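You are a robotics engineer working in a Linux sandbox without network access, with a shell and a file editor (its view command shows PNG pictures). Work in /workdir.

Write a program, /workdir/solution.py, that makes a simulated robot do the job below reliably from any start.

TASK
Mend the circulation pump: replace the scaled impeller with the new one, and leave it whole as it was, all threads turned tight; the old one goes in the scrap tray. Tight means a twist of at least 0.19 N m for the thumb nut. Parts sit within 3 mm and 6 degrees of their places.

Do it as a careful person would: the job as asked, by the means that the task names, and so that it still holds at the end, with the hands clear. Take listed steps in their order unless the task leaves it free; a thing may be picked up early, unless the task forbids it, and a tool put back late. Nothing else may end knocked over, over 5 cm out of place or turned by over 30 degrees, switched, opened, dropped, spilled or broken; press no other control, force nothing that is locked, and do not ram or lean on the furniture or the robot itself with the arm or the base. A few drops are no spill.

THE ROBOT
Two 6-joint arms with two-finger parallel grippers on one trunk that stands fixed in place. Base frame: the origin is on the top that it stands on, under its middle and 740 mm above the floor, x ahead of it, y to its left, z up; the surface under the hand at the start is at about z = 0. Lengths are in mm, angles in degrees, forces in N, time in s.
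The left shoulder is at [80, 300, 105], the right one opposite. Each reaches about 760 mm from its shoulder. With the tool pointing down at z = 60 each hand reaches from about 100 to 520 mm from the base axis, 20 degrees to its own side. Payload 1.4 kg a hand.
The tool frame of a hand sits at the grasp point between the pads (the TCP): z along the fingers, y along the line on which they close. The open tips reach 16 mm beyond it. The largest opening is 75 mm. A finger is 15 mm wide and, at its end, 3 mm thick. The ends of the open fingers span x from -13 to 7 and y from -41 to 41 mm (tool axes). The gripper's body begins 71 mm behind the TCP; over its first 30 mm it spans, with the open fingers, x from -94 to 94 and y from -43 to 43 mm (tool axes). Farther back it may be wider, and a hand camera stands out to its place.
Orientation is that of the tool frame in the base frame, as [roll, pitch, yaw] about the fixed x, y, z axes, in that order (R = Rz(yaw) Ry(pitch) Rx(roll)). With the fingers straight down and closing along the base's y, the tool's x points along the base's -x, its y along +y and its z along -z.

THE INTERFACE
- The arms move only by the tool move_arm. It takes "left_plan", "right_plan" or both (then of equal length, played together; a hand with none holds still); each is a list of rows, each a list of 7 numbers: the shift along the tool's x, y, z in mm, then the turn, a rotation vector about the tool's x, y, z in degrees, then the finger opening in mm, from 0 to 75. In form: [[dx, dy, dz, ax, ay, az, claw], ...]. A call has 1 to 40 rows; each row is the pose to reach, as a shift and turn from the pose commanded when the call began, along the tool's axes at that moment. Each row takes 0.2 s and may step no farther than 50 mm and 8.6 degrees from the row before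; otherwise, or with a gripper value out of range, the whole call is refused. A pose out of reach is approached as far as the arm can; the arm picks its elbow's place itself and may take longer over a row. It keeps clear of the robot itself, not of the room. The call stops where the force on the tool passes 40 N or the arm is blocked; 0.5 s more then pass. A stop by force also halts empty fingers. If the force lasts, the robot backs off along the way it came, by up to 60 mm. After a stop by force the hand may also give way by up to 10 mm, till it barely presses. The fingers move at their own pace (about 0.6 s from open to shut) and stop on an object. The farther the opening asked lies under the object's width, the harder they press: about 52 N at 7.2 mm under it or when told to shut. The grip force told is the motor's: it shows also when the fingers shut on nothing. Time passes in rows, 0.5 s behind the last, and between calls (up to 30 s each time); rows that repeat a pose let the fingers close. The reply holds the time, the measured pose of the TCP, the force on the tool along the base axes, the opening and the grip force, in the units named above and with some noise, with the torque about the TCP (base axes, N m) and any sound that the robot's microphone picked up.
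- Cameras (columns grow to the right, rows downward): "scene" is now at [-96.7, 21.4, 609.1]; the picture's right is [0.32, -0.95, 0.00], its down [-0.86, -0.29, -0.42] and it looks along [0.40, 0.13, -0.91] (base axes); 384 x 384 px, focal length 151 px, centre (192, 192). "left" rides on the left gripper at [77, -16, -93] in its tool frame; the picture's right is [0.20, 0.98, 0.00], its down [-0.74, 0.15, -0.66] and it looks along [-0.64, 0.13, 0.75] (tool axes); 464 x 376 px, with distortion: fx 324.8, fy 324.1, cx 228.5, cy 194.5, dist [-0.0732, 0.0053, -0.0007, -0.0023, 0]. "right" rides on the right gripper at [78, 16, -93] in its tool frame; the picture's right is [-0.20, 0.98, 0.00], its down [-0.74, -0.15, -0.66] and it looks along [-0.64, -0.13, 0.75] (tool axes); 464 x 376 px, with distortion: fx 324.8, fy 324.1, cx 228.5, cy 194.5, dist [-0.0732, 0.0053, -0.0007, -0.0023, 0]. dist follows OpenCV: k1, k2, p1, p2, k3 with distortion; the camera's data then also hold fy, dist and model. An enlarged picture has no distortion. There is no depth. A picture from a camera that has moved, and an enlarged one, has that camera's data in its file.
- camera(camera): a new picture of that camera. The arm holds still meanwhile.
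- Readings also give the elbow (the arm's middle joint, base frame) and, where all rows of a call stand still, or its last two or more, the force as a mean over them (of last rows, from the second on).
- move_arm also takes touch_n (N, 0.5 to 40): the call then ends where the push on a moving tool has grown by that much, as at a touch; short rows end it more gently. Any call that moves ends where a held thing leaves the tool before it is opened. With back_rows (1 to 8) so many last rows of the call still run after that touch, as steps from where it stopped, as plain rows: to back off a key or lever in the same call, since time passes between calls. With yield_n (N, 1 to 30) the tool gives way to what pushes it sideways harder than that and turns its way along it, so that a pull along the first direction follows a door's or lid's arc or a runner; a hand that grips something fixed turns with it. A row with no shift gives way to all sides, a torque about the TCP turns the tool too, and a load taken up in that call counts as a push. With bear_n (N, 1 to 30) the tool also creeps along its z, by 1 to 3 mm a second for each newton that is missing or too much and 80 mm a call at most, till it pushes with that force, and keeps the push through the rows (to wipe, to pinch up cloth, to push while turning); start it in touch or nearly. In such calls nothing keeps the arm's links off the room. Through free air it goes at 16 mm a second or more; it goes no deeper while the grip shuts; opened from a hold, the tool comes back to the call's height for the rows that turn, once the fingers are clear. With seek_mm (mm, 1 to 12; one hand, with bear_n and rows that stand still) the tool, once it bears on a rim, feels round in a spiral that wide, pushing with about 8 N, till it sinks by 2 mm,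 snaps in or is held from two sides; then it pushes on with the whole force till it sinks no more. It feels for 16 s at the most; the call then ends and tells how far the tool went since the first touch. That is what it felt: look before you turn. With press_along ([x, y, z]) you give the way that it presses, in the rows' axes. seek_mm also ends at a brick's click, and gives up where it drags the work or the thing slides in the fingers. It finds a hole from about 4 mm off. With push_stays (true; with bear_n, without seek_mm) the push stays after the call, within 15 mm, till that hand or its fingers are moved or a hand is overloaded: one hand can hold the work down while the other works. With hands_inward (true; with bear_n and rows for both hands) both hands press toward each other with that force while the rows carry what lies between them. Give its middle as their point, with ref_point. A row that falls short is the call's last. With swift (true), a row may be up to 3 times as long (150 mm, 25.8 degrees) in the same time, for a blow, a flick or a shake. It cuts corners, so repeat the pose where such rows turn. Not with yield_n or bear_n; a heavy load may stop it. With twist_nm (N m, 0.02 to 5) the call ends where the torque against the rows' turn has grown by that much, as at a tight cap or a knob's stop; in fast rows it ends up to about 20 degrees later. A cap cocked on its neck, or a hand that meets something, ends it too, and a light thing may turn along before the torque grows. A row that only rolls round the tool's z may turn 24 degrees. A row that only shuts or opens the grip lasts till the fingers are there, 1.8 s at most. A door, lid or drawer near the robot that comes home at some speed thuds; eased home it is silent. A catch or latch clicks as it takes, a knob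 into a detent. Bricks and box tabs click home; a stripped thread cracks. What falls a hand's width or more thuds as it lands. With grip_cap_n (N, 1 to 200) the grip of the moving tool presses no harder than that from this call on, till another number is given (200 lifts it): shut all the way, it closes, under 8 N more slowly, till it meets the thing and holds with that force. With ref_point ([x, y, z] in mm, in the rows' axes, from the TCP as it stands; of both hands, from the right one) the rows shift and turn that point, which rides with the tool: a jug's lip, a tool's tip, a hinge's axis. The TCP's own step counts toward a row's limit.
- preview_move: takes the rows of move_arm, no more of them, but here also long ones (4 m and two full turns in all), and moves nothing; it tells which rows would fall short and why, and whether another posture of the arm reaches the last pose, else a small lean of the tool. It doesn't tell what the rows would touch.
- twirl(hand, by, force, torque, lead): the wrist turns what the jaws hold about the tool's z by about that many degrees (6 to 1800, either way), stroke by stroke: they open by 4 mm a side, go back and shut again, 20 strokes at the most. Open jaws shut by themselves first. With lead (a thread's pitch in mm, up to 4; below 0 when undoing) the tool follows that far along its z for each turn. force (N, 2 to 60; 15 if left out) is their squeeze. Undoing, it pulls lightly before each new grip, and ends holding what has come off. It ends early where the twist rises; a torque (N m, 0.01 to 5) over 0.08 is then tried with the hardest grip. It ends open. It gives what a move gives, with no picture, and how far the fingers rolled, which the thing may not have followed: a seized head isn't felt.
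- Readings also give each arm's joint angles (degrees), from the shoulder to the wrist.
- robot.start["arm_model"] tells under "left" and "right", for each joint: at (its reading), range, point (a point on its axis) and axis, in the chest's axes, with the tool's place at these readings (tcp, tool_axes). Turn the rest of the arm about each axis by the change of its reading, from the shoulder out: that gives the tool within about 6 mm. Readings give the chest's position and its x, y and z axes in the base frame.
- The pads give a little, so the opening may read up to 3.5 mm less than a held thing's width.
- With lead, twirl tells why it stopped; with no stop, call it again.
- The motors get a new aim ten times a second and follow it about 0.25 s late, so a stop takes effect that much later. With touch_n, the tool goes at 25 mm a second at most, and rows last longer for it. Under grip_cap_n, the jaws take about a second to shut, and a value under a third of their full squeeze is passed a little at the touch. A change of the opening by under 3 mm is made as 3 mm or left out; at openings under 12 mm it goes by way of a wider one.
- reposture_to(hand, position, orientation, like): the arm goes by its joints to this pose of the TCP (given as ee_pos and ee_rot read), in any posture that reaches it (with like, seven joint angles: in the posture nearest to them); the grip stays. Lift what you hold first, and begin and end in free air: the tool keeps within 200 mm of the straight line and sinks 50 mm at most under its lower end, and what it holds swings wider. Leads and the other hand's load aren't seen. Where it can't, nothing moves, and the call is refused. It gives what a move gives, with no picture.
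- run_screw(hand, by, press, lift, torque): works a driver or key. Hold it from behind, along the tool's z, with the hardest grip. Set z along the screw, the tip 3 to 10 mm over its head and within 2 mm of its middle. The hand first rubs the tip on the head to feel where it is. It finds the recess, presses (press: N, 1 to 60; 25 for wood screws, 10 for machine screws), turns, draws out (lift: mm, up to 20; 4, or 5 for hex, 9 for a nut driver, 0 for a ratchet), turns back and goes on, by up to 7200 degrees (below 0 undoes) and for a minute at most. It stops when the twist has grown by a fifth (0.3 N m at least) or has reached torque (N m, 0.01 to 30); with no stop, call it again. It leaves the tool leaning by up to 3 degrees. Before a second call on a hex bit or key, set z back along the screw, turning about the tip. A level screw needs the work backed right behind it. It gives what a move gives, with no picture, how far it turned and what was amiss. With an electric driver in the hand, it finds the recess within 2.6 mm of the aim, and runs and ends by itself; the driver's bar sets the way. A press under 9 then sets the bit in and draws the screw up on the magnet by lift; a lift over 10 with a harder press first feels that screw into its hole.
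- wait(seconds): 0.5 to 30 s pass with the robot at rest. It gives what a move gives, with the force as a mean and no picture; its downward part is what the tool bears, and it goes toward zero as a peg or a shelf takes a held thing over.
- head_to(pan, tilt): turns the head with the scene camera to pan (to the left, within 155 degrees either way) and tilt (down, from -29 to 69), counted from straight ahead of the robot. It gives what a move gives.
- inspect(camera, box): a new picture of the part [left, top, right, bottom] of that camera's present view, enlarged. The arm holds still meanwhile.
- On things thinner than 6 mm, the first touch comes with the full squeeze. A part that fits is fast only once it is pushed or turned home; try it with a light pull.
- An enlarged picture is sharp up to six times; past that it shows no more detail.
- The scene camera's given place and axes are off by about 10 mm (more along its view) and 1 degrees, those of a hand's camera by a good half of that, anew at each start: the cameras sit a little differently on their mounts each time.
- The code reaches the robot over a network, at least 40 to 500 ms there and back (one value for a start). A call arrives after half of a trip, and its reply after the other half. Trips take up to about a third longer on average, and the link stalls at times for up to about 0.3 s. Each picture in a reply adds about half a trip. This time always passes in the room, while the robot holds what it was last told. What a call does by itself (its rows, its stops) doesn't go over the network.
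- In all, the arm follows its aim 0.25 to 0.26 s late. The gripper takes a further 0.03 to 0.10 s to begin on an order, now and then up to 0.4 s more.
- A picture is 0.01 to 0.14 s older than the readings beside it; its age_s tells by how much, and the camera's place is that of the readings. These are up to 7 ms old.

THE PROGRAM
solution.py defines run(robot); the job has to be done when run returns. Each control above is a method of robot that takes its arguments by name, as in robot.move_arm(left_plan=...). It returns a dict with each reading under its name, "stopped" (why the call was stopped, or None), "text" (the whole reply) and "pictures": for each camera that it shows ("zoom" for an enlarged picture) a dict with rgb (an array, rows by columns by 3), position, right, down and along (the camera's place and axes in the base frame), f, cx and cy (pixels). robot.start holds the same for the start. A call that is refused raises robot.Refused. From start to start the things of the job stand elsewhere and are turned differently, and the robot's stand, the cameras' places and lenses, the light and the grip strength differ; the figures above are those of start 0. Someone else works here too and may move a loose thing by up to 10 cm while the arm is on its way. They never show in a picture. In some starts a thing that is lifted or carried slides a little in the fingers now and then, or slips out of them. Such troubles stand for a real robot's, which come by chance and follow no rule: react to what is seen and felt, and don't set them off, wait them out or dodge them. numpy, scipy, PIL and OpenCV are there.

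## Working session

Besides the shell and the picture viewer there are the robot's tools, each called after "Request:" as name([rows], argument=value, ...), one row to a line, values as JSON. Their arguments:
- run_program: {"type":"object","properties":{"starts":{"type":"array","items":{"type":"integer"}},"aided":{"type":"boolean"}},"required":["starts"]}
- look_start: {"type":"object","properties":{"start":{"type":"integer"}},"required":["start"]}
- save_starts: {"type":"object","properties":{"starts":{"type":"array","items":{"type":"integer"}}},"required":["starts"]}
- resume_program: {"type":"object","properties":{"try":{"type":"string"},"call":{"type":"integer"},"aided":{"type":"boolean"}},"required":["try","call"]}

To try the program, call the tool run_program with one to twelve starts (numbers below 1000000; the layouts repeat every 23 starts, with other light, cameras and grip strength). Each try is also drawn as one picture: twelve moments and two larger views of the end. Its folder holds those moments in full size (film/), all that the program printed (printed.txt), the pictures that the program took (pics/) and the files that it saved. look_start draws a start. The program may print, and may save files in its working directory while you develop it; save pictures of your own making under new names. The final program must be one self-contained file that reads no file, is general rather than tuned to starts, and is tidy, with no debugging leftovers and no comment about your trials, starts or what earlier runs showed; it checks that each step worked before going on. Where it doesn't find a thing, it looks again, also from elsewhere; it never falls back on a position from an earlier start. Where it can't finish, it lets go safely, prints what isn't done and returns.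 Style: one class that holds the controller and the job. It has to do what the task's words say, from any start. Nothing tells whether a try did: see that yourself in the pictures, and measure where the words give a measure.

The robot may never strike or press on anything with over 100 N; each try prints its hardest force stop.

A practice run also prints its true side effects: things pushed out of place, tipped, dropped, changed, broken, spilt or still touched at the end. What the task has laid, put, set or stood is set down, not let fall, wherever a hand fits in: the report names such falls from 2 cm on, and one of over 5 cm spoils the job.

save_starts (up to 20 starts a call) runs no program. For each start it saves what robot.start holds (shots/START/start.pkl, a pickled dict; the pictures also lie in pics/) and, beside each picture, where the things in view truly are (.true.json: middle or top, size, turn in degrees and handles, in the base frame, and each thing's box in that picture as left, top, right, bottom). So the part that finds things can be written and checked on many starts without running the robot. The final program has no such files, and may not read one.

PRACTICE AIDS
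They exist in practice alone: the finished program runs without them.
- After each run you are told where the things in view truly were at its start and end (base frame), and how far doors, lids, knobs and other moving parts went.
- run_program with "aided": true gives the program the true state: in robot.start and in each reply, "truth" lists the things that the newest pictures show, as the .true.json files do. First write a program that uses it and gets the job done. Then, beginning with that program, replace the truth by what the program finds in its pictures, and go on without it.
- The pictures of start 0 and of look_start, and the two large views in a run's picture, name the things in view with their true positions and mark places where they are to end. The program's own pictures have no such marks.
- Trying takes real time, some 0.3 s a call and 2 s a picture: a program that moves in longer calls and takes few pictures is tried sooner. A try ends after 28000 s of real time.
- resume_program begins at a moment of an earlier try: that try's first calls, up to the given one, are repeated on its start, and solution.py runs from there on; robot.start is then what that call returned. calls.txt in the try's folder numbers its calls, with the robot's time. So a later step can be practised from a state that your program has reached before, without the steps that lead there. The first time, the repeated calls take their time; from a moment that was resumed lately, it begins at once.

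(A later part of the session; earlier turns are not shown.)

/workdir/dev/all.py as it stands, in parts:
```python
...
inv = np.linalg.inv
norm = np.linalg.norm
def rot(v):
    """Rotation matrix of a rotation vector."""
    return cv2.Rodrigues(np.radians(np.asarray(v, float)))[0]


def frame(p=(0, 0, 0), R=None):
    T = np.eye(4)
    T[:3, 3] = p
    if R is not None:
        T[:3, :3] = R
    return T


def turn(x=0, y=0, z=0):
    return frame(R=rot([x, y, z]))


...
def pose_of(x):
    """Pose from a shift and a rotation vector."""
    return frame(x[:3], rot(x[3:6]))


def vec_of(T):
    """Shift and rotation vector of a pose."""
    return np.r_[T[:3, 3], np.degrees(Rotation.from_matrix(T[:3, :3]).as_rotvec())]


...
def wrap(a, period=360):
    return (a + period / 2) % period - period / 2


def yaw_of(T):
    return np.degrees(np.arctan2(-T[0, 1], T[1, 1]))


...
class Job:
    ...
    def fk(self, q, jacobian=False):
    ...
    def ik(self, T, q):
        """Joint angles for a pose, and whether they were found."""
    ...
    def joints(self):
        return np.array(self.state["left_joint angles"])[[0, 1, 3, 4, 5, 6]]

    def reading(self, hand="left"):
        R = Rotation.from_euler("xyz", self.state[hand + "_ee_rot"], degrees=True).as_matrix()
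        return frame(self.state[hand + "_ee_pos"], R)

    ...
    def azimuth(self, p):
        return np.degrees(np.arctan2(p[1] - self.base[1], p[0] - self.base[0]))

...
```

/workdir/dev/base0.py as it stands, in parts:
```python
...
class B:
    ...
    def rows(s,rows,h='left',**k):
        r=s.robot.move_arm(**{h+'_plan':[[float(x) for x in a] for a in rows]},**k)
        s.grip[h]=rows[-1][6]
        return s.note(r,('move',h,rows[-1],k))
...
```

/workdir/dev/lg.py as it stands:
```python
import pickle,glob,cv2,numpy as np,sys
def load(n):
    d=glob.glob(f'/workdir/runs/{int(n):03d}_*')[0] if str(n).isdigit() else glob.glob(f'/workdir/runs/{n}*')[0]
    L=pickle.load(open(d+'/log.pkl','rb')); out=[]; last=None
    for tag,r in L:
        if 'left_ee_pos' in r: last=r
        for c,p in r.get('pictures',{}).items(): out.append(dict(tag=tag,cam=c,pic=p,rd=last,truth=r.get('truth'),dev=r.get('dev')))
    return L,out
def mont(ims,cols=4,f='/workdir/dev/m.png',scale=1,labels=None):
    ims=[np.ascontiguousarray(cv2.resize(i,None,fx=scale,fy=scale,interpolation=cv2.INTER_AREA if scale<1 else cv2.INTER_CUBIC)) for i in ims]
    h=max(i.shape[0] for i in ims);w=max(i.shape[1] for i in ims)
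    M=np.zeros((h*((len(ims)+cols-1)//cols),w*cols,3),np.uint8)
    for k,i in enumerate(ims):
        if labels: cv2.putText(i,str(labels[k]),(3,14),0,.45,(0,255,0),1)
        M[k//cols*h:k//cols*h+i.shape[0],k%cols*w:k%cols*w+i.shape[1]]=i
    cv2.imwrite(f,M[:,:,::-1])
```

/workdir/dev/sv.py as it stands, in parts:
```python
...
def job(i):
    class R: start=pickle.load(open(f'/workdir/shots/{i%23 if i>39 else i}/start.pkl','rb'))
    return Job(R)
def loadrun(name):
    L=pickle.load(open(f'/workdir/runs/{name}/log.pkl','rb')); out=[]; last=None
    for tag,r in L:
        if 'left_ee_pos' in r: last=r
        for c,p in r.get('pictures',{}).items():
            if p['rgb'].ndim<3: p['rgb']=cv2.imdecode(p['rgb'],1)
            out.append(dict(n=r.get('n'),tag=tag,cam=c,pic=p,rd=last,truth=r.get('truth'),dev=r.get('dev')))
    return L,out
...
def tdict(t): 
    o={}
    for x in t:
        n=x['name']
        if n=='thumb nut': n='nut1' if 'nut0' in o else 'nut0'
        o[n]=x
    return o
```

```bash
cd /workdir; ls runs/020_start13; sed -n 1,16p runs/020_start13/calls.txt | cut -c1-300; ls runs | tr '\n' ' '
```

```text
calls.txt
dbg.txt
film
film.png
fits.pkl
log.pkl
marks.pkl
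pics
printed.txt
solution.py
1 4.4 s move_arm
2 5.5 s move_arm
3 6.3 s move_arm
4 7.1 s move_arm
5 7.2 s camera
6 7.4 s inspect
7 7.6 s inspect
8 7.8 s inspect
9 8.0 s inspect
10 8.1 s inspect
11 8.3 s inspect
12 8.6 s camera
13 17.6 s move_arm
14 17.7 s camera
15 19.4 s move_arm
16 19.5 s camera
003_start0 004_start9 005_start9 006_start9 007_start9 008_start9 009_start9 010_start9 011_start9 012_start9 013_start9 014_start0 014_start1 014_start10 014_start11 014_start2 014_start3 014_start4 014_start5 014_start6 014_start7 014_start8 014_start9 015_start12 015_start13 015_start14 015_start15 015_start16 015_start17 015_start18 015_start19 015_start20 015_start21 015_start22 016_start0 016_start14 016_start16 016_start17 016_start20 016_start4 016_start7 016_start9 017_start0 017_start14 017_start16 017_start20 017_start7 017_start9 018_start9 019_start1 019_start10 019_start11 019_start12 019_start16 019_start2 019_start22 019_start3 019_start4 019_start5 019_start6 019_start8 020_start13 020_start15 020_start17 020_start21 020_start3 020_start5 
```

```bash
cd /workdir/dev; python - <<'E'
import pickle,numpy as np,glob,re,sys
np.set_printoptions(suppress=True,precision=1,linewidth=200)
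from types import SimpleNamespace
for d in sorted(glob.glob('/workdir/runs/019_*')+glob.glob('/workdir/runs/020_*')+glob.glob('/workdir/runs/01[45]_*')):
    try:
        L=pickle.load(open(d+'/log.pkl','rb')); m=pickle.load(open(d+'/marks.pkl','rb'))
        k=sorted(m)[-1]
        off=pickle.loads(m[k])['offsets']
    except Exception as e: off=None
    Q=np.array([r['left_joint angles'] for _,r in L if 'left_joint angles' in r])[:,[0,1,3,4,5,6]]
    oor=[k+str(r[k]) for _,r in L for k in r if 'out of reach' in k]
    print(d.split('/')[-1],'off',off,'max',Q.max(0)[3:],'min',Q.min(0)[[2,4,5]],len(oor),oor[0][-90:] if oor else '')
L=pickle.load(open('/workdir/runs/020_start13/log.pkl','rb'))
for tag,r in L:
    if 'left_joint angles' in r and r['n']<70: print(r['n'],r['left_joint angles'],[str(r[k])[:100] for k in r if 'out of reach' in k])
E
```

```text
014_start0 off None max [86.5 90.   0.4] min [74.3 89.8  0. ] 0 
014_start1 off None max [86.6 90.2  0.5] min [60.3 89.6 -0.3] 0 
014_start10 off None max [86.8 89.9  0.4] min [60.4 89.7 -0.3] 0 
014_start11 off None max [87.  90.1  0.4] min [61.4 89.7 -0.2] 0 
014_start2 off None max [87.  90.1  0.4] min [69.  89.7 -0.6] 0 
014_start3 off None max [87.2 90.4 -0.1] min [ 58.1  89.9 -58.4] 0 
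014_start4 off None max [86.5 90.   0.4] min [71.9 89.7 -0.4] 0 
014_start5 off None max [86.6 90.1  0.5] min [62.8 89.7 -0.2] 0 
014_start6 off None max [87.  90.2  0.3] min [63.3 89.7 -0.1] 0 
014_start7 off None max [86.7 90.1 12. ] min [73.5 89.8 -0.4] 0 
014_start8 off None max [86.8 90.1  0.4] min [68.1 89.8 -0.1] 0 
014_start9 off None max [86.7 90.   0.4] min [37.2 89.8 -0.5] 0 
015_start12 off None max [86.7 90.1  0.4] min [47.4 89.7  0. ] 0 
015_start13 off None max [83.9 90.3  0.4] min [65.1 89.8 -0.5] 0 
015_start14 off None max [86.5 90.   0.5] min [27.6 89.8 -0.4] 0 
015_start15 off None max [86.8 90.1  0.4] min [31.8 89.7 -0.1] 0 
015_start16 off None max [86.6 90.4  0. ] min [ 80.5  89.6 -61.6] 0 
015_start17 off None max [86.8 90.   0.4] min [74.5 89.7 -0.1] 0 
015_start18 off None max [86.7 90.2  0.4] min [73.5 89.6 -0.1] 0 
015_start19 off None max [86.5 90.3  0.4] min [57.9 89.7 -0.1] 0 
015_start20 off None max [87.2 90.1  0.3] min [63.7 89.8 -0.4] 0 
015_start21 off None max [86.7 90.1  0.5] min [64.5 89.7 -0.5] 0 
015_start22 off None max [86.7 90.2  0.1] min [39.1 89.9 -0.2] 0 
019_start1 off [-0.  -0.3 -0.  -3.   0.3 -1.7] max [ 87.6  96.3 112.8] min [  58.    83.  -109.8] 0 
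019_start10 off [ 0.  -0.2 -0.2 -2.  -0.1  2.5] max [ 87.4 100.5 105.8] min [  45.8   80.8 -110.7] 0 
019_start11 off [-0.   0.3  0.8  3.5  0.1  1.2] max [ 86.1  96.  110.5] min [  43.9   84.1 -113. ] 0 
019_start12 off [-0.  -0.4  0.4 -0.2  2.8  2.1] max [ 86.4  90.6 105.7] min [  41.4   85.9 -110.2] 0 
019_start16 off [ 0.  -0.3  0.7  0.3  1.4  0.1] max [ 85.9  90.4 104.4] min [  57.6   82.6 -103.9] 0 
019_start2 off [-0.  -0.4 -0.2 -3.2  0.2 -0.2] max [ 87.6  91.8 108. ] min [  62.5   87.6 -107.5] 0 
019_start22 off [ 0.  -0.4  0.5  0.8 -4.2  1.8] max [ 86.2 101.  110.1] min [  26.3   83.5 -113.3] 0 
019_start3 off [ 0.  -0.5  0.4  0.1 -1.1  2.3] max [ 86.3 100.  103.7] min [  33.8   81.8 -108.1] 0 
019_start4 off [-0.  -0.1 -0.1 -0.1 -0.9  0.2] max [ 86.2  91.7 106.6] min [  60.4   87.9 -106.6] 0 
019_start5 off [ 0.  -0.7  0.6 -1.1  2.3 -0.3] max [ 86.7  93.6 108.7] min [  45.1   79.1 -107.8] 0 
019_start6 off [ 0.  -0.3  0.3 -0.8 -0.4  5.5] max [ 86.5 103.5  96. ] min [  50.6   78.9 -112. ] 1 arm canrow 3 (row 3: the arm would meet the robot's body; short by 8.0 mm and 1.0 degrees)
019_start8 off [-0.  -0.5  0.8  2.4  1.3 -1.5] max [ 86.2  90.1 108.7] min [  54.8   84.4 -105.3] 0 
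020_start13 off [ 0.   0.   2.1  5.6 -0.8  0.8] max [ 83.9  91.5 117.5] min [ 57.5  86.5 -88.7] 38 nrow 1 (row 1: joint 4 at its end (1 is at the shoulder); short by 4.0 mm and 1.0 degrees)
020_start15 off [-0.  -0.1  0.9  3.2 -0.3 -0.1] max [ 85.9  96.3 108.1] min [  26.1   89.5 -108.4] 0 
020_start17 off [ 0.  -0.8  1.2  2.2  0.4 -0.9] max [ 86.4  90.8 105.5] min [  41.9   84.3 -102.7] 0 
020_start21 off [-0.  -0.4  0.3 -1.2  1.2  0.2] max [ 87.3  94.9 111.6] min [  60.2   82.8 -111.4] 0 
020_start3 off [-0.  -0.4  0.3  0.1 -1.   2.1] max [ 87.4 102.  110.3] min [  54.7   85.4 -113. ] 0 
020_start5 off [ 0.  -0.5  0.4 -1.   2.3 -0.3] max [ 86.5  93.4 109.2] min [  45.2   79.5 -108.1] 0 
0 [0.4, 25.2, 0.0, 77.5, 78.0, 89.8, 0.4] []
1 [-89.8, 3.4, 0.0, 90.9, 83.8, 90.0, -0.3] []
2 [-90.1, 3.1, 0.0, 91.2, 83.9, 90.1, 0.1] []
3 [-89.9, 2.9, 0.0, 91.5, 83.8, 90.2, 0.2] ['row 1 (row 1: joint 4 at its end (1 is at the shoulder); short by 4.0 mm and 1.0 degrees)']
4 [-89.9, 2.9, 0.0, 91.9, 83.8, 90.2, 0.2] ['row 1 (row 1: joint 4 at its end (1 is at the shoulder); short by 12.0 mm and 3.0 degrees)']
13 [15.6, 18.4, 0.0, 66.4, 80.9, 86.5, 2.0] ['row 19 (row 19: joint 4 at its end (1 is at the shoulder); short by 23.0 mm and 4.0 degrees)']
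15 [17.2, 19.3, 0.0, 66.6, 80.8, 87.0, 1.4] ['row 1 (row 1: joint 4 at its end (1 is at the shoulder); short by 9.0 mm and 3.0 degrees)']
17 [17.1, 29.5, 0.0, 57.5, 78.9, 90.6, 48.7] []
18 [17.1, 29.5, 0.0, 57.5, 78.9, 90.6, 48.8] ['row 1 (row 1: joint 4 at its end (1 is at the shoulder); short by 8.0 mm and 2.0 degrees)']
19 [17.1, 29.4, 0.0, 58.1, 79.1, 90.6, 49.0] ['row 1 (row 1: joint 4 at its end (1 is at the shoulder); short by 15.0 mm and 3.0 degrees)']
20 [17.0, 29.2, 0.0, 58.3, 79.1, 90.5, 49.1] ['row 1 (row 1: joint 4 at its end (1 is at the shoulder); short by 17.0 mm and 2.0 degrees)']
22 [17.0, 29.2, 0.0, 58.3, 79.1, 90.5, 49.2] ['row 1 (row 1: joint 4 at its end (1 is at the shoulder); short by 9.0 mm and 0.0 degrees)']
23 [16.8, 27.9, 0.0, 59.7, 79.3, 90.8, 56.5] ['row 2 (row 2: joint 4 at its end (1 is at the shoulder); short by 4.0 mm and 8.0 degrees)']
24 [16.4, 27.3, 0.0, 61.0, 79.6, 91.4, 64.0] ['row 2 (row 2: joint 4 at its end (1 is at the shoulder); short by 4.0 mm and 8.0 degrees)']
25 [16.0, 26.1, 0.0, 62.9, 79.8, 91.4, 70.7] ['row 2 (row 2: joint 4 at its end (1 is at the shoulder); short by 4.0 mm and 7.0 degrees)']
27 [16.0, 26.1, 0.0, 62.9, 79.8, 91.4, 70.7] ['row 1 (row 1: joint 4 at its end (1 is at the shoulder); short by 8.0 mm and 0.0 degrees)']
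29 [16.2, 26.0, 0.0, 62.6, 79.8, 91.5, 70.9] ['row 1 (row 1: joint 4 at its end (1 is at the shoulder); short by 8.0 mm and 0.0 degrees)']
30 [16.6, 17.3, 0.0, 73.8, 81.4, 91.3, 117.5] ['row 7 (row 7: joint 4, 6 at its end (1 is at the shoulder); short by 2.0 mm and 7.0 degrees)']
32 [26.6, 24.4, 0.0, 63.9, 80.3, 90.1, -72.0] ['row 28 (row 28: joint 4 at its end (1 is at the shoulder); short by 9.0 mm and 7.0 degrees)']
33 [27.2, 24.3, 0.0, 64.9, 80.4, 90.1, -78.2] ['row 2 (row 2: joint 4 at its end (1 is at the shoulder); short by 5.0 mm and 7.0 degrees)']
34 [27.9, 24.1, 0.0, 65.6, 80.5, 90.1, -84.8] ['row 2 (row 2: joint 4 at its end (1 is at the shoulder); short by 7.0 mm and 7.0 degrees)']
35 [28.0, 23.9, 0.0, 65.9, 80.5, 90.2, -88.6] ['row 1 (row 1: joint 4 at its end (1 is at the shoulder); short by 5.0 mm and 4.0 degrees)']
37 [28.0, 23.9, 0.0, 65.6, 80.5, 90.2, -88.7] ['row 1 (row 1: joint 4 at its end (1 is at the shoulder); short by 6.0 mm and 0.0 degrees)']
39 [28.2, 23.9, 0.0, 65.4, 80.6, 90.3, -88.6] ['row 1 (row 1: joint 4 at its end (1 is at the shoulder); short by 9.0 mm and 0.0 degrees)']
41 [28.2, 23.8, 0.0, 65.4, 80.6, 90.3, -88.6] ['row 1 (row 1: joint 4 at its end (1 is at the shoulder); short by 8.0 mm and 0.0 degrees)']
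43 [28.2, 23.1, 0.0, 65.7, 80.7, 90.4, -88.5] ['row 1 (row 1: joint 4 at its end (1 is at the shoulder); short by 8.0 mm and 0.0 degrees)']
45 [28.3, 23.1, 0.0, 65.7, 80.7, 90.3, -88.5] ['row 1 (row 1: joint 4 at its end (1 is at the shoulder); short by 4.0 mm and 0.0 degrees)']
47 [28.2, 22.8, 0.0, 65.7, 80.7, 90.4, -88.6] ['row 1 (row 1: joint 4 at its end (1 is at the shoulder); short by 4.0 mm and 0.0 degrees)']
49 [28.1, 22.2, 0.0, 65.9, 80.8, 90.5, -85.6] ['row 2 (row 2: joint 4 at its end (1 is at the shoulder); short by 4.0 mm and 4.0 degrees)']
51 [26.4, 22.1, 0.0, 66.1, 80.7, 90.9, -63.2] ['row 5 (row 5: joint 4 at its end (1 is at the shoulder); short by 3.0 mm and 4.0 degrees)']
53 [24.6, 22.5, 0.0, 65.6, 80.6, 91.1, -25.0] ['row 7 (row 7: joint 4 at its end (1 is at the shoulder); short by 3.0 mm and 4.0 degrees)']
54 [24.2, 23.0, 0.0, 64.9, 80.5, 91.0, -17.6] ['row 2 (row 2: joint 4 at its end (1 is at the shoulder); short by 5.0 mm and 8.0 degrees)']
55 [24.2, 23.1, 0.0, 64.7, 80.5, 91.1, -11.2] ['row 2 (row 2: joint 4 at its end (1 is at the shoulder); short by 5.0 mm and 6.0 degrees)']
56 [24.0, 23.2, 0.0, 64.7, 80.4, 91.1, -8.3] ['row 1 (row 1: joint 4 at its end (1 is at the shoulder); short by 3.0 mm and 3.0 degrees)']
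58 [18.4, 23.1, 0.0, 65.1, 80.4, 91.5, -8.1] ['row 3 (row 3: joint 4 at its end (1 is at the shoulder); short by 35.0 mm and 6.0 degrees)']
60 [18.3, 23.1, 0.0, 65.1, 80.4, 91.5, -7.6] ['row 1 (row 1: joint 4 at its end (1 is at the shoulder); short by 4.0 mm and 0.0 degrees)']
64 [17.6, 23.1, 0.0, 65.2, 80.3, 91.5, -9.7] ['row 1 (row 1: joint 4 at its end (1 is at the shoulder); short by 8.0 mm and 2.0 degrees)']
66 [15.1, 28.0, 0.0, 65.4, 79.4, 91.4, -18.9] []
67 [15.0, 29.4, 0.0, 63.0, 79.1, 90.9, -19.0] []
68 [15.0, 29.4, 0.0, 62.9, 79.2, 90.8, -19.0] []
69 [15.0, 29.4, 0.0, 63.0, 79.2, 90.9, -18.7] []
```

```bash
cd /workdir/dev; cat sv.py | head -30; python - <<'E'
from sv import *
np.set_printoptions(suppress=True,precision=1,linewidth=200)
L=pickle.load(open('/workdir/runs/020_start13/log.pkl','rb'))
j=job(13)
C=j.reading()
q=j.joints()
for tag,r in L[1:]:
    if tag!='overview' and tag[0]=='move_arm' and r['n']<70:
        row=tag[1]['left_plan']; j.state=r
        aim=C@pose_of(np.array(row[:6])); qa=j.ik(aim,j.joints())[0]
        short=any('out of reach' in k for k in r)
        print(r['n'],'aim',qa,'read',j.joints(),'F',r['left_force'],r['left_moment'],short, 'fk-read',vec_of(inv(j.fk(j.joints()))@j.reading()))
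        C=j.reading() if short else aim
E
```

```text
import sys;sys.path.insert(0,'..')
import glob
exec(compile(''.join(open(f).read() for f in sorted(glob.glob('p[0-9].py'))),'all.py','exec'))
open('all.py','w').write(''.join(open(f).read() for f in sorted(glob.glob('p[0-9].py'))))
from lg import *
np.set_printoptions(suppress=True,precision=2,linewidth=170)
def folder(i): return [d.split('/')[-1] for d in sorted(glob.glob(f'/workdir/runs/01[45]_start{i}'))][0]
def job(i):
    class R: start=pickle.load(open(f'/workdir/shots/{i%23 if i>39 else i}/start.pkl','rb'))
    return Job(R)
def loadrun(name):
    L=pickle.load(open(f'/workdir/runs/{name}/log.pkl','rb')); out=[]; last=None
    for tag,r in L:
        if 'left_ee_pos' in r: last=r
        for c,p in r.get('pictures',{}).items():
            if p['rgb'].ndim<3: p['rgb']=cv2.imdecode(p['rgb'],1)
            out.append(dict(n=r.get('n'),tag=tag,cam=c,pic=p,rd=last,truth=r.get('truth'),dev=r.get('dev')))
    return L,out
def hand(j,p):
    d=p['dev']; j.mount=d['mount']; j.state=dict(p['rd'],left_gripper_width=d['width'])
    j.call=lambda *a,**k: dict(pictures=dict(left=p['pic'])); j.tool=lambda: d['tool']
    pic=Job.snap(j); del j.call, j.tool
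    return pic
def tdict(t): 
    o={}
    for x in t:
        n=x['name']
        if n=='thumb nut': n='nut1' if 'nut0' in o else 'nut0'
        o[n]=x
    return o
1 aim [-90.    3.1  91.2  85.7  90.   -0. ] read [-89.8   3.4  90.9  83.8  90.   -0.3] F [0.5, 1.0, 0.7] [0.12, 0.03, -0.05] False fk-read [ 0.1  0.4  0.   0.   0.  -0. ]
2 aim [-90.1   2.9  91.3  87.5  90.    0.3] read [-90.1   3.1  91.2  83.9  90.1   0.1] F [0.2, -1.0, -1.4] [0.31, 0.01, -0.02] False fk-read [-0.2  0.1 -0.  -0.   0.  -0. ]
3 aim [-90.    2.8  91.3  89.1  89.9   0.2] read [-89.9   2.9  91.5  83.8  90.2   0.2] F [0.4, 0.1, -1.4] [0.35, 0.0, 0.03] True fk-read [ 0.2  0.5 -0.  -0.   0.1  0. ]
4 aim [-90.    3.2  90.9  87.4  89.8  -0.1] read [-89.9   2.9  91.9  83.8  90.2   0.2] F [-0.9, 0.4, -0.4] [0.34, -0.01, -0.02] True fk-read [ 0.3  0.3 -0.3 -0.   0.  -0. ]
13 aim [19.1 18.2 72.6 83.2 90.  -0. ] read [15.6 18.4 66.4 80.9 86.5  2. ] F [-3.2, 0.6, -4.3] [-0.16, -0.54, 0.05] True fk-read [ 0.4 -0.3  0.1  0.   0.1  0.1]
15 aim [22.  27.1 61.  86.  90.  -0. ] read [17.2 19.3 66.6 80.8 87.   1.4] F [0.0, 0.6, -1.7] [-0.16, -0.53, 0.05] True fk-read [ 0.2  0.1  0.3 -0.   0.  -0.1]
17 aim [17.  30.4 54.4 82.8 90.6 49.6] read [17.1 29.5 57.5 78.9 90.6 48.7] F [-2.5, 0.6, -3.5] [-0.2, -0.7, 0.0] False fk-read [-0.3  0.1  0.2 -0.  -0.  -0. ]
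18 aim [17.  31.2 51.5 86.2 90.6 50.4] read [17.1 29.5 57.5 78.9 90.6 48.8] F [-0.4, 1.2, -2.6] [-0.22, -0.69, -0.02] True fk-read [-0.1 -0.2  0.  -0.  -0.   0.1]
19 aim [16.9 31.2 51.6 86.1 90.5 50.4] read [17.1 29.4 58.1 79.1 90.6 49. ] F [2.3, -0.3, -2.1] [-0.23, -0.73, 0.0] True fk-read [ 0.2 -0.3  0.3 -0.   0.1  0. ]
20 aim [16.9 31.2 51.1 85.9 90.6 50.2] read [17.  29.2 58.3 79.1 90.5 49.1] F [2.3, -0.2, -0.9] [-0.21, -0.64, -0.03] True fk-read [ 0.2 -0.  -0.  -0.  -0.  -0.1]
22 aim [15.8 27.4 59.  86.3 91.  98. ] read [17.  29.2 58.3 79.1 90.5 49.2] F [-0.7, 0.8, -3.5] [-0.21, -0.71, 0.0] True fk-read [ 0.3  0.1  0.  -0.  -0.   0. ]
23 aim [ 16.2  25.3  60.5  91.   87.5 140.9] read [16.8 27.9 59.7 79.3 90.8 56.5] F [4.5, -1.7, 0.2] [-0.17, -0.61, -0.02] True fk-read [ 0.3  0.3  0.3 -0.1  0.   0. ]
24 aim [ 15.6  26.   59.9  90.9  88.  133.9] read [16.4 27.3 61.  79.6 91.4 64. ] F [6.2, -1.8, 0.1] [-0.16, -0.58, -0.06] True fk-read [ 0.4 -0.4 -0.4  0.1  0.   0. ]
25 aim [ 15.5  27.   58.2  91.   88.5 127.1] read [16.  26.1 62.9 79.8 91.4 70.7] F [2.3, -0.1, -0.8] [-0.13, -0.61, -0.03] True fk-read [ 0.4 -0.1 -0.  -0.  -0.   0.1]
27 aim [18.6 21.1 68.1 83.3 90.9 25.5] read [16.  26.1 62.9 79.8 91.4 70.7] F [-1.7, -0.4, -3.6] [-0.17, -0.68, -0.03] True fk-read [ 0.4  0.1  0.1 -0.  -0.   0.1]
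29 aim [ 27.   30.2  54.4  81.9  91.3 -51.4] read [16.2 26.  62.6 79.8 91.5 70.9] F [4.8, -1.4, 0.5] [-0.2, -0.58, -0.03] True fk-read [ 0.2 -0.2 -0.2 -0.   0.1  0. ]
30 aim [ 25.   11.7  82.1  76.1  91.4 193.7] read [ 16.6  17.3  73.8  81.4  91.3 117.5] F [5.2, -0.6, 1.4] [-0.11, -0.34, -0.04] True fk-read [ 0.3  0.4  0.2 -0.1 -0.   0. ]
32 aim [  28.1   27.2   59.2   85.9   90.8 -100.7] read [ 26.6  24.4  63.9  80.3  90.1 -72. ] F [-1.2, -0.2, -2.2] [-0.25, -0.52, 0.0] True fk-read [ 0.2  0.  -0.1 -0.  -0.1 -0. ]
33 aim [  30.6   26.9   59.8   88.5   93.2 -123.9] read [ 27.2  24.3  64.9  80.4  90.1 -78.2] F [-4.0, 3.3, -4.8] [-0.31, -0.63, 0.03] True fk-read [-0.6 -0.1  0.   0.  -0.1  0. ]
34 aim [  29.9   28.6   56.2   89.6   92.5 -118.8] read [ 27.9  24.1  65.6  80.5  90.1 -84.8] F [2.2, -0.3, -1.7] [-0.27, -0.53, 0.08] True fk-read [ 0.2 -0.2  0.2  0.1 -0.   0. ]
35 aim [  29.1   29.8   53.7   90.4   92.  -113.4] read [ 28.   23.9  65.9  80.5  90.2 -88.6] F [-4.8, 2.7, -6.0] [-0.29, -0.61, 0.03] True fk-read [-0.4  0.1 -0.1  0.  -0.1  0. ]
37 aim [22.  39.3 38.9 85.1 90.8 -1.1] read [ 28.   23.9  65.6  80.5  90.2 -88.7] F [-6.2, 3.0, -5.3] [-0.31, -0.61, 0.03] True fk-read [-0.2 -0.1 -0.2  0.  -0.1  0. ]
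39 aim [-7.6 24.5 61.9 82.8 90.8 -0.8] read [ 28.2  23.9  65.4  80.6  90.3 -88.6] F [-0.5, -0.5, -2.7] [-0.25, -0.53, -0.01] True fk-read [-0.1  0.1 -0.3 -0.1 -0.  -0.1]
41 aim [-7.6 22.6 65.1 84.5 90.8 -0.8] read [ 28.2  23.8  65.4  80.6  90.3 -88.6] F [-0.3, 1.2, -2.5] [-0.28, -0.51, -0.01] True fk-read [ 0.1  0.   0.3  0.  -0.  -0.1]
43 aim [20.8 25.1 61.4 85.7 90.8 -0.8] read [ 28.2  23.1  65.7  80.7  90.4 -88.5] F [1.9, -0.3, -0.3] [-0.28, -0.53, -0.01] True fk-read [-0.4  0.  -0.2  0.  -0.   0. ]
45 aim [18.7 26.1 60.  86.1 90.8 -0.8] read [ 28.3  23.1  65.7  80.7  90.3 -88.5] F [-3.6, 2.6, -4.8] [-0.3, -0.57, -0.08] True fk-read [ 0.5 -0.2 -0.1  0.   0.1  0. ]
47 aim [-7.6 -0.6 93.  79.8 90.8 -0.8] read [ 28.2  22.8  65.7  80.7  90.4 -88.6] F [-2.9, 1.7, -5.4] [-0.29, -0.55, 0.02] True fk-read [-0.1 -0.4  0.4  0.1 -0.  -0.1]
49 aim [18.4 26.5 59.5 86.3 90.8 -0.8] read [ 28.1  22.2  65.9  80.8  90.5 -85.6] F [-4.5, 1.6, -4.5] [-0.27, -0.54, -0.04] True fk-read [-0.2  0.1 -0.   0.   0.1  0. ]
51 aim [21.1 25.3 61.2 85.8 90.8 -0.8] read [ 26.4  22.1  66.1  80.7  90.9 -63.2] F [5.1, -1.6, 1.1] [-0.3, -0.47, -0.05] True fk-read [-0.  -0.  -0.4  0.  -0.   0. ]
53 aim [23.7 24.5 62.  82.8 90.8 -0.8] read [ 24.6  22.5  65.6  80.6  91.1 -25. ] F [-7.0, 1.5, -6.5] [-0.31, -0.59, -0.06] True fk-read [-0.1  0.1 -0.3 -0.1 -0.   0. ]
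54 aim [22.6 27.  57.4 85.4 90.2 19.4] read [ 24.2  23.   64.9  80.5  91.  -17.6] F [-3.8, 1.1, -5.3] [-0.26, -0.62, -0.01] True fk-read [-0.1  0.1  0.1 -0.1 -0.1  0.1]
55 aim [23.2 26.3 58.4 85.3 90.3 13.4] read [ 24.2  23.1  64.7  80.5  91.1 -11.2] F [5.3, -1.7, 1.0] [-0.2, -0.48, -0.08] True fk-read [-0.4 -0.2 -0.1 -0.  -0.  -0. ]
56 aim [23.2 25.7 59.4 85.  90.4  7.9] read [24.  23.2 64.7 80.4 91.1 -8.3] F [-0.2, -0.4, -2.4] [-0.22, -0.51, -0.01] True fk-read [ 0.2 -0.  -0.2 -0.   0.  -0.1]
58 aim [-24.6  22.   65.9  84.3  90.8  -0.8] read [18.4 23.1 65.1 80.4 91.5 -8.1] F [0.3, 0.5, -3.0] [-0.19, -0.6, -0.04] True fk-read [ 0.5  0.   0.1 -0.  -0.  -0.1]
60 aim [-7.6 24.5 61.9 82.8 90.8 -0.8] read [18.3 23.1 65.1 80.4 91.5 -7.6] F [-1.7, -0.4, -3.6] [-0.19, -0.63, 0.01] True fk-read [ 0.3  0.  -0.2  0.   0.  -0. ]
64 aim [ 15.3  30.   58.8  83.4  90.8 -18.7] read [17.6 23.1 65.2 80.3 91.5 -9.7] F [-1.9, 1.1, -3.1] [-0.2, -0.58, 0.0] True fk-read [ 0.2  0.2 -0.1 -0.1 -0.   0. ]
66 aim [ 15.   29.3  62.9  80.   90.8 -18.8] read [ 15.1  28.   65.4  79.4  91.4 -18.9] F [-2.7, 0.8, -2.3] [-0.13, -0.53, 0.0] False fk-read [ 0.3 -0.4  0.1  0.1  0.1  0.1]
67 aim [ 14.9  30.4  60.5  80.6  90.3 -18.6] read [ 15.   29.4  63.   79.1  90.9 -19. ] F [-4.3, 1.5, -4.1] [-0.14, -0.61, 0.0] False fk-read [ 0.2 -0.1 -0.2  0.  -0.1  0. ]
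68 aim [ 14.9  30.4  60.3  81.4  90.3 -18.4] read [ 15.   29.4  62.9  79.2  90.8 -19. ] F [-0.8, 0.7, -1.0] [-0.15, -0.61, 0.0] False fk-read [ 0.2  0.1 -0.2 -0.1 -0.   0. ]
69 aim [ 14.9  30.4  60.3  82.1  90.3 -18.2] read [ 15.   29.4  63.   79.2  90.9 -18.7] F [-2.8, -0.1, -4.5] [-0.16, -0.68, 0.01] False fk-read [-0.  -0.3  0.   0.1 -0.   0. ]
```

```bash
cd /workdir/dev; cat > t11.py <<'E'
from sv import *
np.set_printoptions(suppress=True,precision=1,linewidth=200)
run=sys.argv[1]; s=int(run.split('start')[1])
L,o=loadrun(run); j=job(s); F=pickle.load(open(f'/workdir/runs/{run}/fits.pkl','rb'))
t=tdict(L[0][1]['truth'])['pump cover']; P=frame([*t['centre'][:2],0])@turn(z=t['yaw'])
by={p['n']:p for p in o if p['cam']=='left' and p['dev']}
seen=set()
for n,shape,T,share in F:
    if len(shape)>10 and share>.6 and n in by and n not in seen and n<int(sys.argv[2]):
        seen.add(n); p=by[n]; j.state=p['rd']; best=None
        for flip in (0,180):
            tool=P@turn(z=flip)@inv(T)@p['dev']['mount']
            if norm(tool[:3,3]-j.reading()[:3,3])<70 and abs(wrap(yaw_of(tool)-yaw_of(j.reading())))<30:
                q=j.ik(tool,j.joints())[0]; print(n,j.joints(),'true',q,'off',q-j.joints(),p['rd']['left_moment'])
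E
python t11.py 020_start13 100; echo; python t11.py 020_start15 130; echo;  python t11.py 019_start11 130
```

```text
14 [15.6 18.4 66.4 80.9 86.5  2. ] true [13.8 25.5 58.3 89.4 85.6  1.6] off [-1.8  7.1 -8.1  8.5 -0.9 -0.4] [-0.16, -0.54, 0.05]
16 [17.2 19.3 66.6 80.8 87.   1.4] true [14.9 25.1 60.3 87.9 85.8  0.8] off [-2.3  5.8 -6.3  7.1 -1.2 -0.6] [-0.16, -0.53, 0.05]
21 [17.  29.2 58.3 79.1 90.5 49.1] true [15.1 38.5 45.8 90.3 89.5 48.5] off [ -1.9   9.3 -12.5  11.2  -1.   -0.6] [-0.21, -0.64, -0.03]
26 [16.  26.1 62.9 79.8 91.4 70.7] true [14.4 34.6 52.  89.9 90.6 70.4] off [ -1.6   8.5 -10.9  10.1  -0.8  -0.3] [-0.13, -0.61, -0.03]
28 [16.  26.1 62.9 79.8 91.4 70.7] true [14.4 34.7 51.9 90.1 90.6 70.4] off [ -1.6   8.6 -11.   10.3  -0.8  -0.3] [-0.17, -0.68, -0.03]
31 [ 16.6  17.3  73.8  81.4  91.3 117.5] true [ 14.4  25.   65.4  90.1  90.3 117. ] off [-2.2  7.7 -8.4  8.7 -1.  -0.5] [-0.11, -0.34, -0.04]
36 [ 28.   23.9  65.9  80.5  90.2 -88.6] true [ 25.2  31.6  56.4  90.1  89.4 -89.8] off [-2.8  7.7 -9.5  9.6 -0.8 -1.2] [-0.29, -0.61, 0.03]
38 [ 28.   23.9  65.6  80.5  90.2 -88.7] true [ 25.1  31.7  56.   90.2  89.4 -90. ] off [-2.9  7.8 -9.6  9.7 -0.8 -1.3] [-0.31, -0.61, 0.03]
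65 [17.6 23.1 65.2 80.3 91.5 -9.7] true [ 15.8  31.2  55.   90.2  90.7 -10.2] off [ -1.8   8.1 -10.2   9.9  -0.8  -0.5] [-0.2, -0.58, 0.0]
72 [ 15.1  28.2  66.7  79.6  90.7 -18.8] true [ 13.2  36.7  55.3  90.3  90.  -19.1] off [ -1.9   8.5 -11.4  10.7  -0.7  -0.3] [-0.19, -0.7, -0.02]
77 [ 15.3  28.   66.9  79.7  91.  -18.5] true [ 13.3  36.5  55.8  90.2  90.1 -18.8] off [ -2.    8.5 -11.1  10.5  -0.9  -0.3] [-0.21, -0.63, 0.01]
82 [ 15.5  28.4  66.5  79.6  91.  -18.6] true [ 13.6  37.   55.2  90.3  90.2 -19. ] off [ -1.9   8.6 -11.3  10.7  -0.8  -0.4] [-0.2, -0.64, 0.01]

15 [39.5 19.6 71.8 85.2 89.8  0. ] true [37.8 21.8 69.6 88.9 89.5 -2.4] off [-1.7  2.2 -2.2  3.7 -0.3 -2.4] [-0.03, -0.05, 0.0]
17 [34.4 22.8 66.7 83.9 89.9 49.2] true [33.3 25.9 63.  88.7 89.6 47.3] off [-1.1  3.1 -3.7  4.8 -0.3 -1.9] [0.02, 0.05, -0.01]
19 [33.  18.1 73.8 84.2 90.2 97.4] true [31.8 21.  70.6 88.7 89.9 95.3] off [-1.2  2.9 -3.2  4.5 -0.3 -2.1] [-0.01, -0.01, -0.04]
21 [35.7 12.6 80.9 82.9 90.2 26.7] true [34.  14.6 79.2 86.2 89.9 24.2] off [-1.7  2.  -1.7  3.3 -0.3 -2.5] [0.0, 0.04, 0.02]
23 [ 45.1  22.9  66.5  83.6  90.5 -49.6] true [ 43.5  25.3  64.   87.8  90.2 -51.8] off [-1.6  2.4 -2.5  4.2 -0.3 -2.2] [0.01, -0.04, 0.08]
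25 [ 46.6  18.2  73.7  84.2  90.3 -97.8] true [  44.7   20.5   71.6   88.3   89.8 -100.3] off [-1.9  2.3 -2.1  4.1 -0.5 -2.5] [-0.05, -0.01, 0.03]
27 [39.8 30.  55.5 84.4 90.2  0. ] true [38.6 33.  51.8 89.3 89.7 -2.3] off [-1.2  3.  -3.7  4.9 -0.5 -2.3] [-0.01, 0.02, -0.03]
33 [28.5 22.8 70.5 82.5 90.2  0.5] true [27.1 25.7 67.1 86.8 89.6 -1.6] off [-1.4  2.9 -3.4  4.3 -0.6 -2.1] [0.03, 0.0, 0.02]
39 [29.2 22.5 77.6 75.9 90.5  0.3] true [27.7 25.5 74.2 80.3 89.8 -1.9] off [-1.5  3.  -3.4  4.4 -0.7 -2.2] [-0.02, 0.01, 0.04]
47 [29.  22.  78.  75.7 90.8  0.5] true [27.5 25.  74.5 80.1 90.2 -1.6] off [-1.5  3.  -3.5  4.4 -0.6 -2.1] [-0.04, -0.03, 0.02]
51 [29.  22.  77.9 75.7 90.8  0.4] true [27.6 25.  74.4 80.1 90.2 -1.7] off [-1.4  3.  -3.5  4.4 -0.6 -2.1] [-0.04, -0.02, 0.0]
55 [29.  22.1 77.5 76.1 90.7  0.4] true [27.5 25.1 74.  80.5 90.1 -1.7] off [-1.5  3.  -3.5  4.4 -0.6 -2.1] [0.03, -0.03, 0.05]
59 [29.  21.9 78.  75.8 90.8  0.4] true [27.6 24.9 74.5 80.2 90.2 -1.7] off [-1.4  3.  -3.5  4.4 -0.6 -2.1] [0.01, -0.01, 0.03]
63 [28.9 22.  77.6 76.  90.7  0.4] true [27.5 25.  74.1 80.5 90.2 -1.7] off [-1.4  3.  -3.5  4.5 -0.5 -2.1] [0.01, -0.02, 0.05]
67 [29.1 22.1 77.3 76.3 90.9  0.4] true [27.7 24.9 74.  80.7 90.2 -1.7] off [-1.4  2.8 -3.3  4.4 -0.7 -2.1] [0.01, 0.04, 0.02]
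71 [28.9 22.2 76.9 76.6 90.8  0.2] true [27.7 25.2 73.6 81.  90.3 -1.8] off [-1.2  3.  -3.3  4.4 -0.5 -2. ] [0.02, -0.02, 0.07]
75 [28.8 22.2 76.7 76.6 90.7  0.5] true [27.4 25.2 73.2 81.1 90.1 -1.5] off [-1.4  3.  -3.5  4.5 -0.6 -2. ] [-0.04, 0.01, 0.03]
79 [29.  22.2 76.7 76.9 90.8  0.4] true [27.6 25.1 73.3 81.2 90.2 -1.6] off [-1.4  2.9 -3.4  4.3 -0.6 -2. ] [-0.01, 0.04, 0.04]
83 [29.  22.1 76.7 76.8 90.8  0.6] true [27.6 25.  73.5 81.1 90.3 -1.3] off [-1.4  2.9 -3.2  4.3 -0.5 -1.9] [-0.01, -0.01, 0.04]
87 [29.  22.3 76.6 76.9 90.7  0.3] true [27.6 25.1 73.3 81.2 90.3 -1.4] off [-1.4  2.8 -3.3  4.3 -0.4 -1.7] [0.0, 0.01, 0.0]
89 [29.  22.7 68.9 83.6 90.8  0.1] true [27.6 25.6 65.5 88.  90.1 -2. ] off [-1.4  2.9 -3.4  4.4 -0.7 -2.1] [0.01, -0.02, -0.02]
92 [ 30.7  23.   69.   83.8  90.8 -12.9] true [ 29.3  25.5  66.   87.9  90.3 -14.6] off [-1.4  2.5 -3.   4.1 -0.5 -1.7] [0.02, 0.01, 0.04]
98 [ 30.6  22.6  76.4  77.2  90.4 -13.7] true [ 29.4  25.5  73.1  81.6  89.9 -15.6] off [-1.2  2.9 -3.3  4.4 -0.5 -1.9] [0.02, 0.01, 0.0]
124 [49.4 28.5 61.7 85.3 90.2 17.9] true [47.9 30.5 59.6 89.3 90.1 15.8] off [-1.5  2.  -2.1  4.  -0.1 -2.1] [-0.01, 0.0, -0.05]
128 [49.3 27.9 69.8 78.5 90.  18. ] true [47.9 29.6 68.2 82.1 90.1 15.9] off [-1.4  1.7 -1.6  3.6  0.1 -2.1] [0.03, -0.01, -0.02]

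11 [24.6 26.  61.3 84.7 89.9  0.4] true [23.7 30.6 55.4 90.4 90.1  0.8] off [-0.9  4.6 -5.9  5.7  0.2  0.4] [-0.12, -0.2, 0.03]
13 [27.  25.8 63.1 82.6 90.   0.1] true [25.8 29.8 58.2 88.  90.1  0.3] off [-1.2  4.  -4.9  5.4  0.1  0.2] [0.01, 0.05, -0.02]
15 [22.3 32.4 51.8 83.4 89.7 49.9] true [21.4 37.3 44.8 89.8 89.4 50.3] off [-0.9  4.9 -7.   6.4 -0.3  0.4] [-0.05, -0.18, 0.01]
17 [21.1 26.2 62.4 84.1 89.7 96.5] true [20.4 30.7 56.7 89.9 89.8 96.8] off [-0.7  4.5 -5.7  5.8  0.1  0.3] [-0.02, 0.01, -0.01]
19 [23.7 23.7 65.8 84.9 90.  26. ] true [22.7 27.6 61.2 89.9 90.3 26.5] off [-1.   3.9 -4.6  5.   0.3  0.5] [-0.06, -0.07, 0.04]
21 [ 31.9  32.6  51.6  83.7  90.3 -50.9] true [ 30.5  37.3  45.3  89.8  90.3 -50.9] off [-1.4  4.7 -6.3  6.1  0.  -0. ] [-0.05, -0.11, 0.03]
23 [ 33.1  26.4  62.3  84.2  90.3 -99.3] true [ 31.7  30.5  57.4  89.7  90.3 -99.4] off [-1.4  4.1 -4.9  5.5  0.  -0.1] [0.03, 0.03, -0.01]
25 [27.3 36.8 43.9 82.3 90.  -1.2] true [26.4 42.4 35.5 89.7 90.  -1.1] off [-0.9  5.6 -8.4  7.4  0.   0.1] [0.04, -0.03, -0.04]
31 [17.2 28.9 61.5 84.1 89.8 -1.1] true [16.3 33.4 55.5 90.  89.8 -0.6] off [-0.9  4.5 -6.   5.9 -0.   0.5] [0.0, -0.02, 0.0]
37 [17.2 28.3 69.4 78.2 89.9 -1.3] true [16.3 32.3 64.2 83.7 89.7 -0.8] off [-0.9  4.  -5.2  5.5 -0.2  0.5] [-0.02, 0.02, 0.0]
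45 [17.2 28.1 68.5 78.4 90.3 -0.6] true [16.3 32.3 63.1 84.1 90.2 -0.1] off [-0.9  4.2 -5.4  5.7 -0.1  0.5] [-0.02, -0.05, 0.02]
49 [17.3 28.4 68.3 78.5 90.4 -1. ] true [16.3 32.6 62.8 84.2 90.3 -0.5] off [-1.   4.2 -5.5  5.7 -0.1  0.5] [0.0, -0.03, 0.03]
53 [17.2 27.9 68.7 78.2 90.3 -0.6] true [16.2 32.  63.4 83.8 90.2 -0.1] off [-1.   4.1 -5.3  5.6 -0.1  0.5] [0.06, -0.01, 0.01]
57 [17.3 28.3 67.9 78.7 90.3 -0.9] true [16.4 32.4 62.5 84.4 90.1 -0.4] off [-0.9  4.1 -5.4  5.7 -0.2  0.5] [-0.01, 0.02, 0.02]
61 [17.3 28.1 68.3 78.6 90.3 -0.9] true [16.3 32.2 63.  84.2 90.2 -0.3] off [-1.   4.1 -5.3  5.6 -0.1  0.6] [-0.01, -0.06, 0.04]
65 [17.2 28.2 67.9 78.9 90.2 -0.8] true [16.3 32.3 62.6 84.5 90.1 -0.2] off [-0.9  4.1 -5.3  5.6 -0.1  0.6] [-0.02, -0.02, 0.0]
69 [17.1 28.4 67.5 79.1 90.2 -0.9] true [16.2 32.5 62.2 84.7 90.1 -0.2] off [-0.9  4.1 -5.3  5.6 -0.1  0.7] [0.01, 0.02, 0.02]
73 [17.1 28.5 67.3 79.3 90.2 -1. ] true [16.2 32.6 62.  84.9 90.1 -0.3] off [-0.9  4.1 -5.3  5.6 -0.1  0.7] [-0.04, 0.02, 0.05]
77 [17.3 28.7 66.7 79.8 90.3 -1. ] true [16.4 32.7 61.5 85.4 90.2 -0.2] off [-0.9  4.  -5.2  5.6 -0.1  0.8] [0.02, -0.03, 0.0]
81 [17.2 28.5 67.  79.7 90.3 -1. ] true [16.3 32.6 61.8 85.2 90.2 -0.2] off [-0.9  4.1 -5.2  5.5 -0.1  0.8] [-0.01, 0.01, -0.02]
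85 [17.2 28.4 67.  79.7 90.3 -0.7] true [16.2 32.2 62.1 85.1 90.1  0.2] off [-1.   3.8 -4.9  5.4 -0.2  0.9] [0.03, -0.08, 0.03]
87 [17.3 27.2 61.8 83.4 90.5 -0.7] true [16.5 31.3 56.7 88.9 90.4  0.1] off [-0.8  4.1 -5.1  5.5 -0.1  0.8] [-0.01, -0.02, 0.04]
90 [17.3 24.2 66.4 79.2 90.4 -1. ] true [16.4 27.9 62.  84.3 90.3 -0.1] off [-0.9  3.7 -4.4  5.1 -0.1  0.9] [-0.01, 0.01, 0.0]
96 [17.1 22.4 75.7 71.6 90.1 -1.3] true [16.4 25.7 72.  76.3 89.8 -0.3] off [-0.7  3.3 -3.7  4.7 -0.3  1. ] [-0.03, -0.03, 0.02]
118 [34.7 36.3 49.7 83.4 92.7 26.6] true [33.6 41.6 42.1 90.3 92.9 26.9] off [-1.1  5.3 -7.6  6.9  0.2  0.3] [-0.08, -0.1, 0.0]
124 [34.4 34.4 58.7 77.  92.6 27.1] true [33.2 38.9 52.8 83.2 92.9 27.4] off [-1.2  4.5 -5.9  6.2  0.3  0.3] [0.0, 0.01, -0.02]
```

```bash
cd /workdir/dev; cat > t12.py <<'E'
# true vs read tool pose, radial frame -> /tmp/cal.pkl
from sv import *
np.set_printoptions(suppress=True,precision=1,linewidth=200)
out={}
for run in [d.split('/')[-1] for d in sorted(glob.glob('/workdir/runs/017_*')+glob.glob('/workdir/runs/019_*')+glob.glob('/workdir/runs/020_*'))]:
    s=int(run.split('start')[1])
    L=pickle.load(open(f'/workdir/runs/{run}/log.pkl','rb')); j=job(s); F=pickle.load(open(f'/workdir/runs/{run}/fits.pkl','rb'))
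    t=tdict(L[0][1]['truth'])['pump cover']; P=frame([*t['centre'][:2],0])@turn(z=t['yaw'])
    by={};last=None
    for tag,r in L:
        if 'left_ee_pos' in r: last=r
        if r.get('dev'): by[r['n']]=(last,r['dev'])
    seen=set(); rows=[]
    for n,shape,T,share in F:
        if len(shape)>10 and share>.6 and n in by and n not in seen:
            seen.add(n); j.state,dev=by[n]
            for flip in (0,180):
                tool=P@turn(z=flip)@inv(T)@dev['mount']
                if norm(tool[:3,3]-j.reading()[:3,3])<70 and abs(wrap(yaw_of(tool)-yaw_of(j.reading())))<30:
                    rows.append(dict(n=n,q=j.joints(),read=j.reading(),true=tool,seen=inv(T)@dev['mount'],M=j.state['left_moment'],F=j.state['left_force'],P=P@turn(z=flip)))
    out[run]=rows
    E=[]
    for r in rows[1:8]:
        A=rot([0,0,j.azimuth(r['read'][:3,3])])
        E.append(np.r_[A.T@(r['true'][:3,3]-r['read'][:3,3]),A.T@vec_of(frame(R=r['true'][:3,:3]@r['read'][:3,:3].T))[3:]])
    print(run,len(rows),np.mean(E,0),np.std(E,0))
pickle.dump(out,open('/tmp/cal.pkl','wb'))
E
python t12.py
```

```text
017_start0 94 [-0.4  4.1 -0.2  1.5  1.4 -2.6] [1.5 1.6 0.9 0.3 0.4 0.2]
017_start14 112 [-0.6  0.1  0.7  1.3 -0.6 -2.5] [1.5 0.8 0.6 0.2 0.2 0.1]
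017_start16 102 [-1.9  0.8 -1.9  1.3  0.8  0.2] [0.8 0.9 1.2 0.2 0.4 0.1]
017_start20 137 [-0.4 -7.3  1.5 -0.8 -3.6  1.5] [0.9 1.1 1.4 0.3 0.2 0.3]
017_start7 113 [-0.8  0.9 -0.4  2.  -0.3 -3.3] [2.  1.3 0.9 0.1 0.3 0.2]
017_start9 102 [-1.8  5.1 -1.  -0.2  1.9 -2.4] [1.3 1.8 0.8 0.3 0.1 0.1]
019_start1 107 [ 2.  -8.3  1.2  0.5 -3.3 -1.8] [1.2 1.2 1.1 0.3 0.2 0.2]
019_start10 98 [-0.5  0.   1.  -0.1 -2.5  2.8] [1.3 1.3 0.7 0.1 0.2 0.1]
019_start11 98 [-3.5  7.5 -5.7 -0.1  4.5  1.2] [0.8 2.  1.8 0.4 0.2 0.2]
019_start12 96 [-0.6  1.4  0.1  2.8 -0.2  0.9] [0.3 1.1 1.3 0.2 0.3 0.2]
019_start16 95 [-1.9  1.  -2.   1.3  0.8  0.3] [0.7 0.9 1.2 0.2 0.4 0.2]
019_start2 93 [  3.8 -10.    1.3   0.3  -3.7   0.4] [0.2 1.2 1.1 0.5 0.2 0.2]
019_start22 142 [-1.4 -0.7  0.1 -4.2  0.9  2.8] [1.9 1.8 2.6 0.2 0.4 0.2]
019_start3 76 [-1.  -0.2  0.9 -1.1 -0.   2.2] [1.4 1.3 0.6 0.2 0.2 0.2]
019_start4 96 [-1.4 -0.6  0.8 -0.9 -0.3  0.4] [0.4 0.3 0.5 0.2 0.1 0.2]
019_start5 92 [ 0.1  0.4 -0.   2.3 -1.1 -1.5] [1.  0.8 1.4 0.1 0.2 0.3]
019_start6 70 [-0.7 -0.5  0.8 -1.1 -0.9  5.2] [3.  2.2 0.8 0.2 0.2 0.3]
019_start8 97 [-0.6  4.9 -0.2  1.3  2.6 -2.3] [1.4 2.  1.2 0.2 0.2 0.2]
020_start13 12 [ -2.4  13.  -11.5  -1.1   7.6   1.4] [0.9 3.7 1.8 0.7 0.4 0.2]
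020_start15 92 [-6.   8.4 -2.8 -0.3  4.  -0.8] [0.8 1.8 1.4 0.4 0.2 0.2]
020_start17 78 [-1.1  0.5 -1.3  0.4  2.6 -1.2] [0.9 2.2 1.2 0.3 0.1 0.2]
020_start21 94 [ 0.1 -2.4  0.7  1.2 -1.3 -0. ] [0.4 0.5 0.7 0.2 0.2 0.2]
020_start3 92 [-1.1 -0.2  0.9 -1.1 -0.   2.2] [1.3 1.2 0.6 0.2 0.1 0.2]
020_start5 96 [ 0.1  0.1  0.   2.3 -1.1 -1.5] [1.  0.9 1.3 0.1 0.2 0.3]
```

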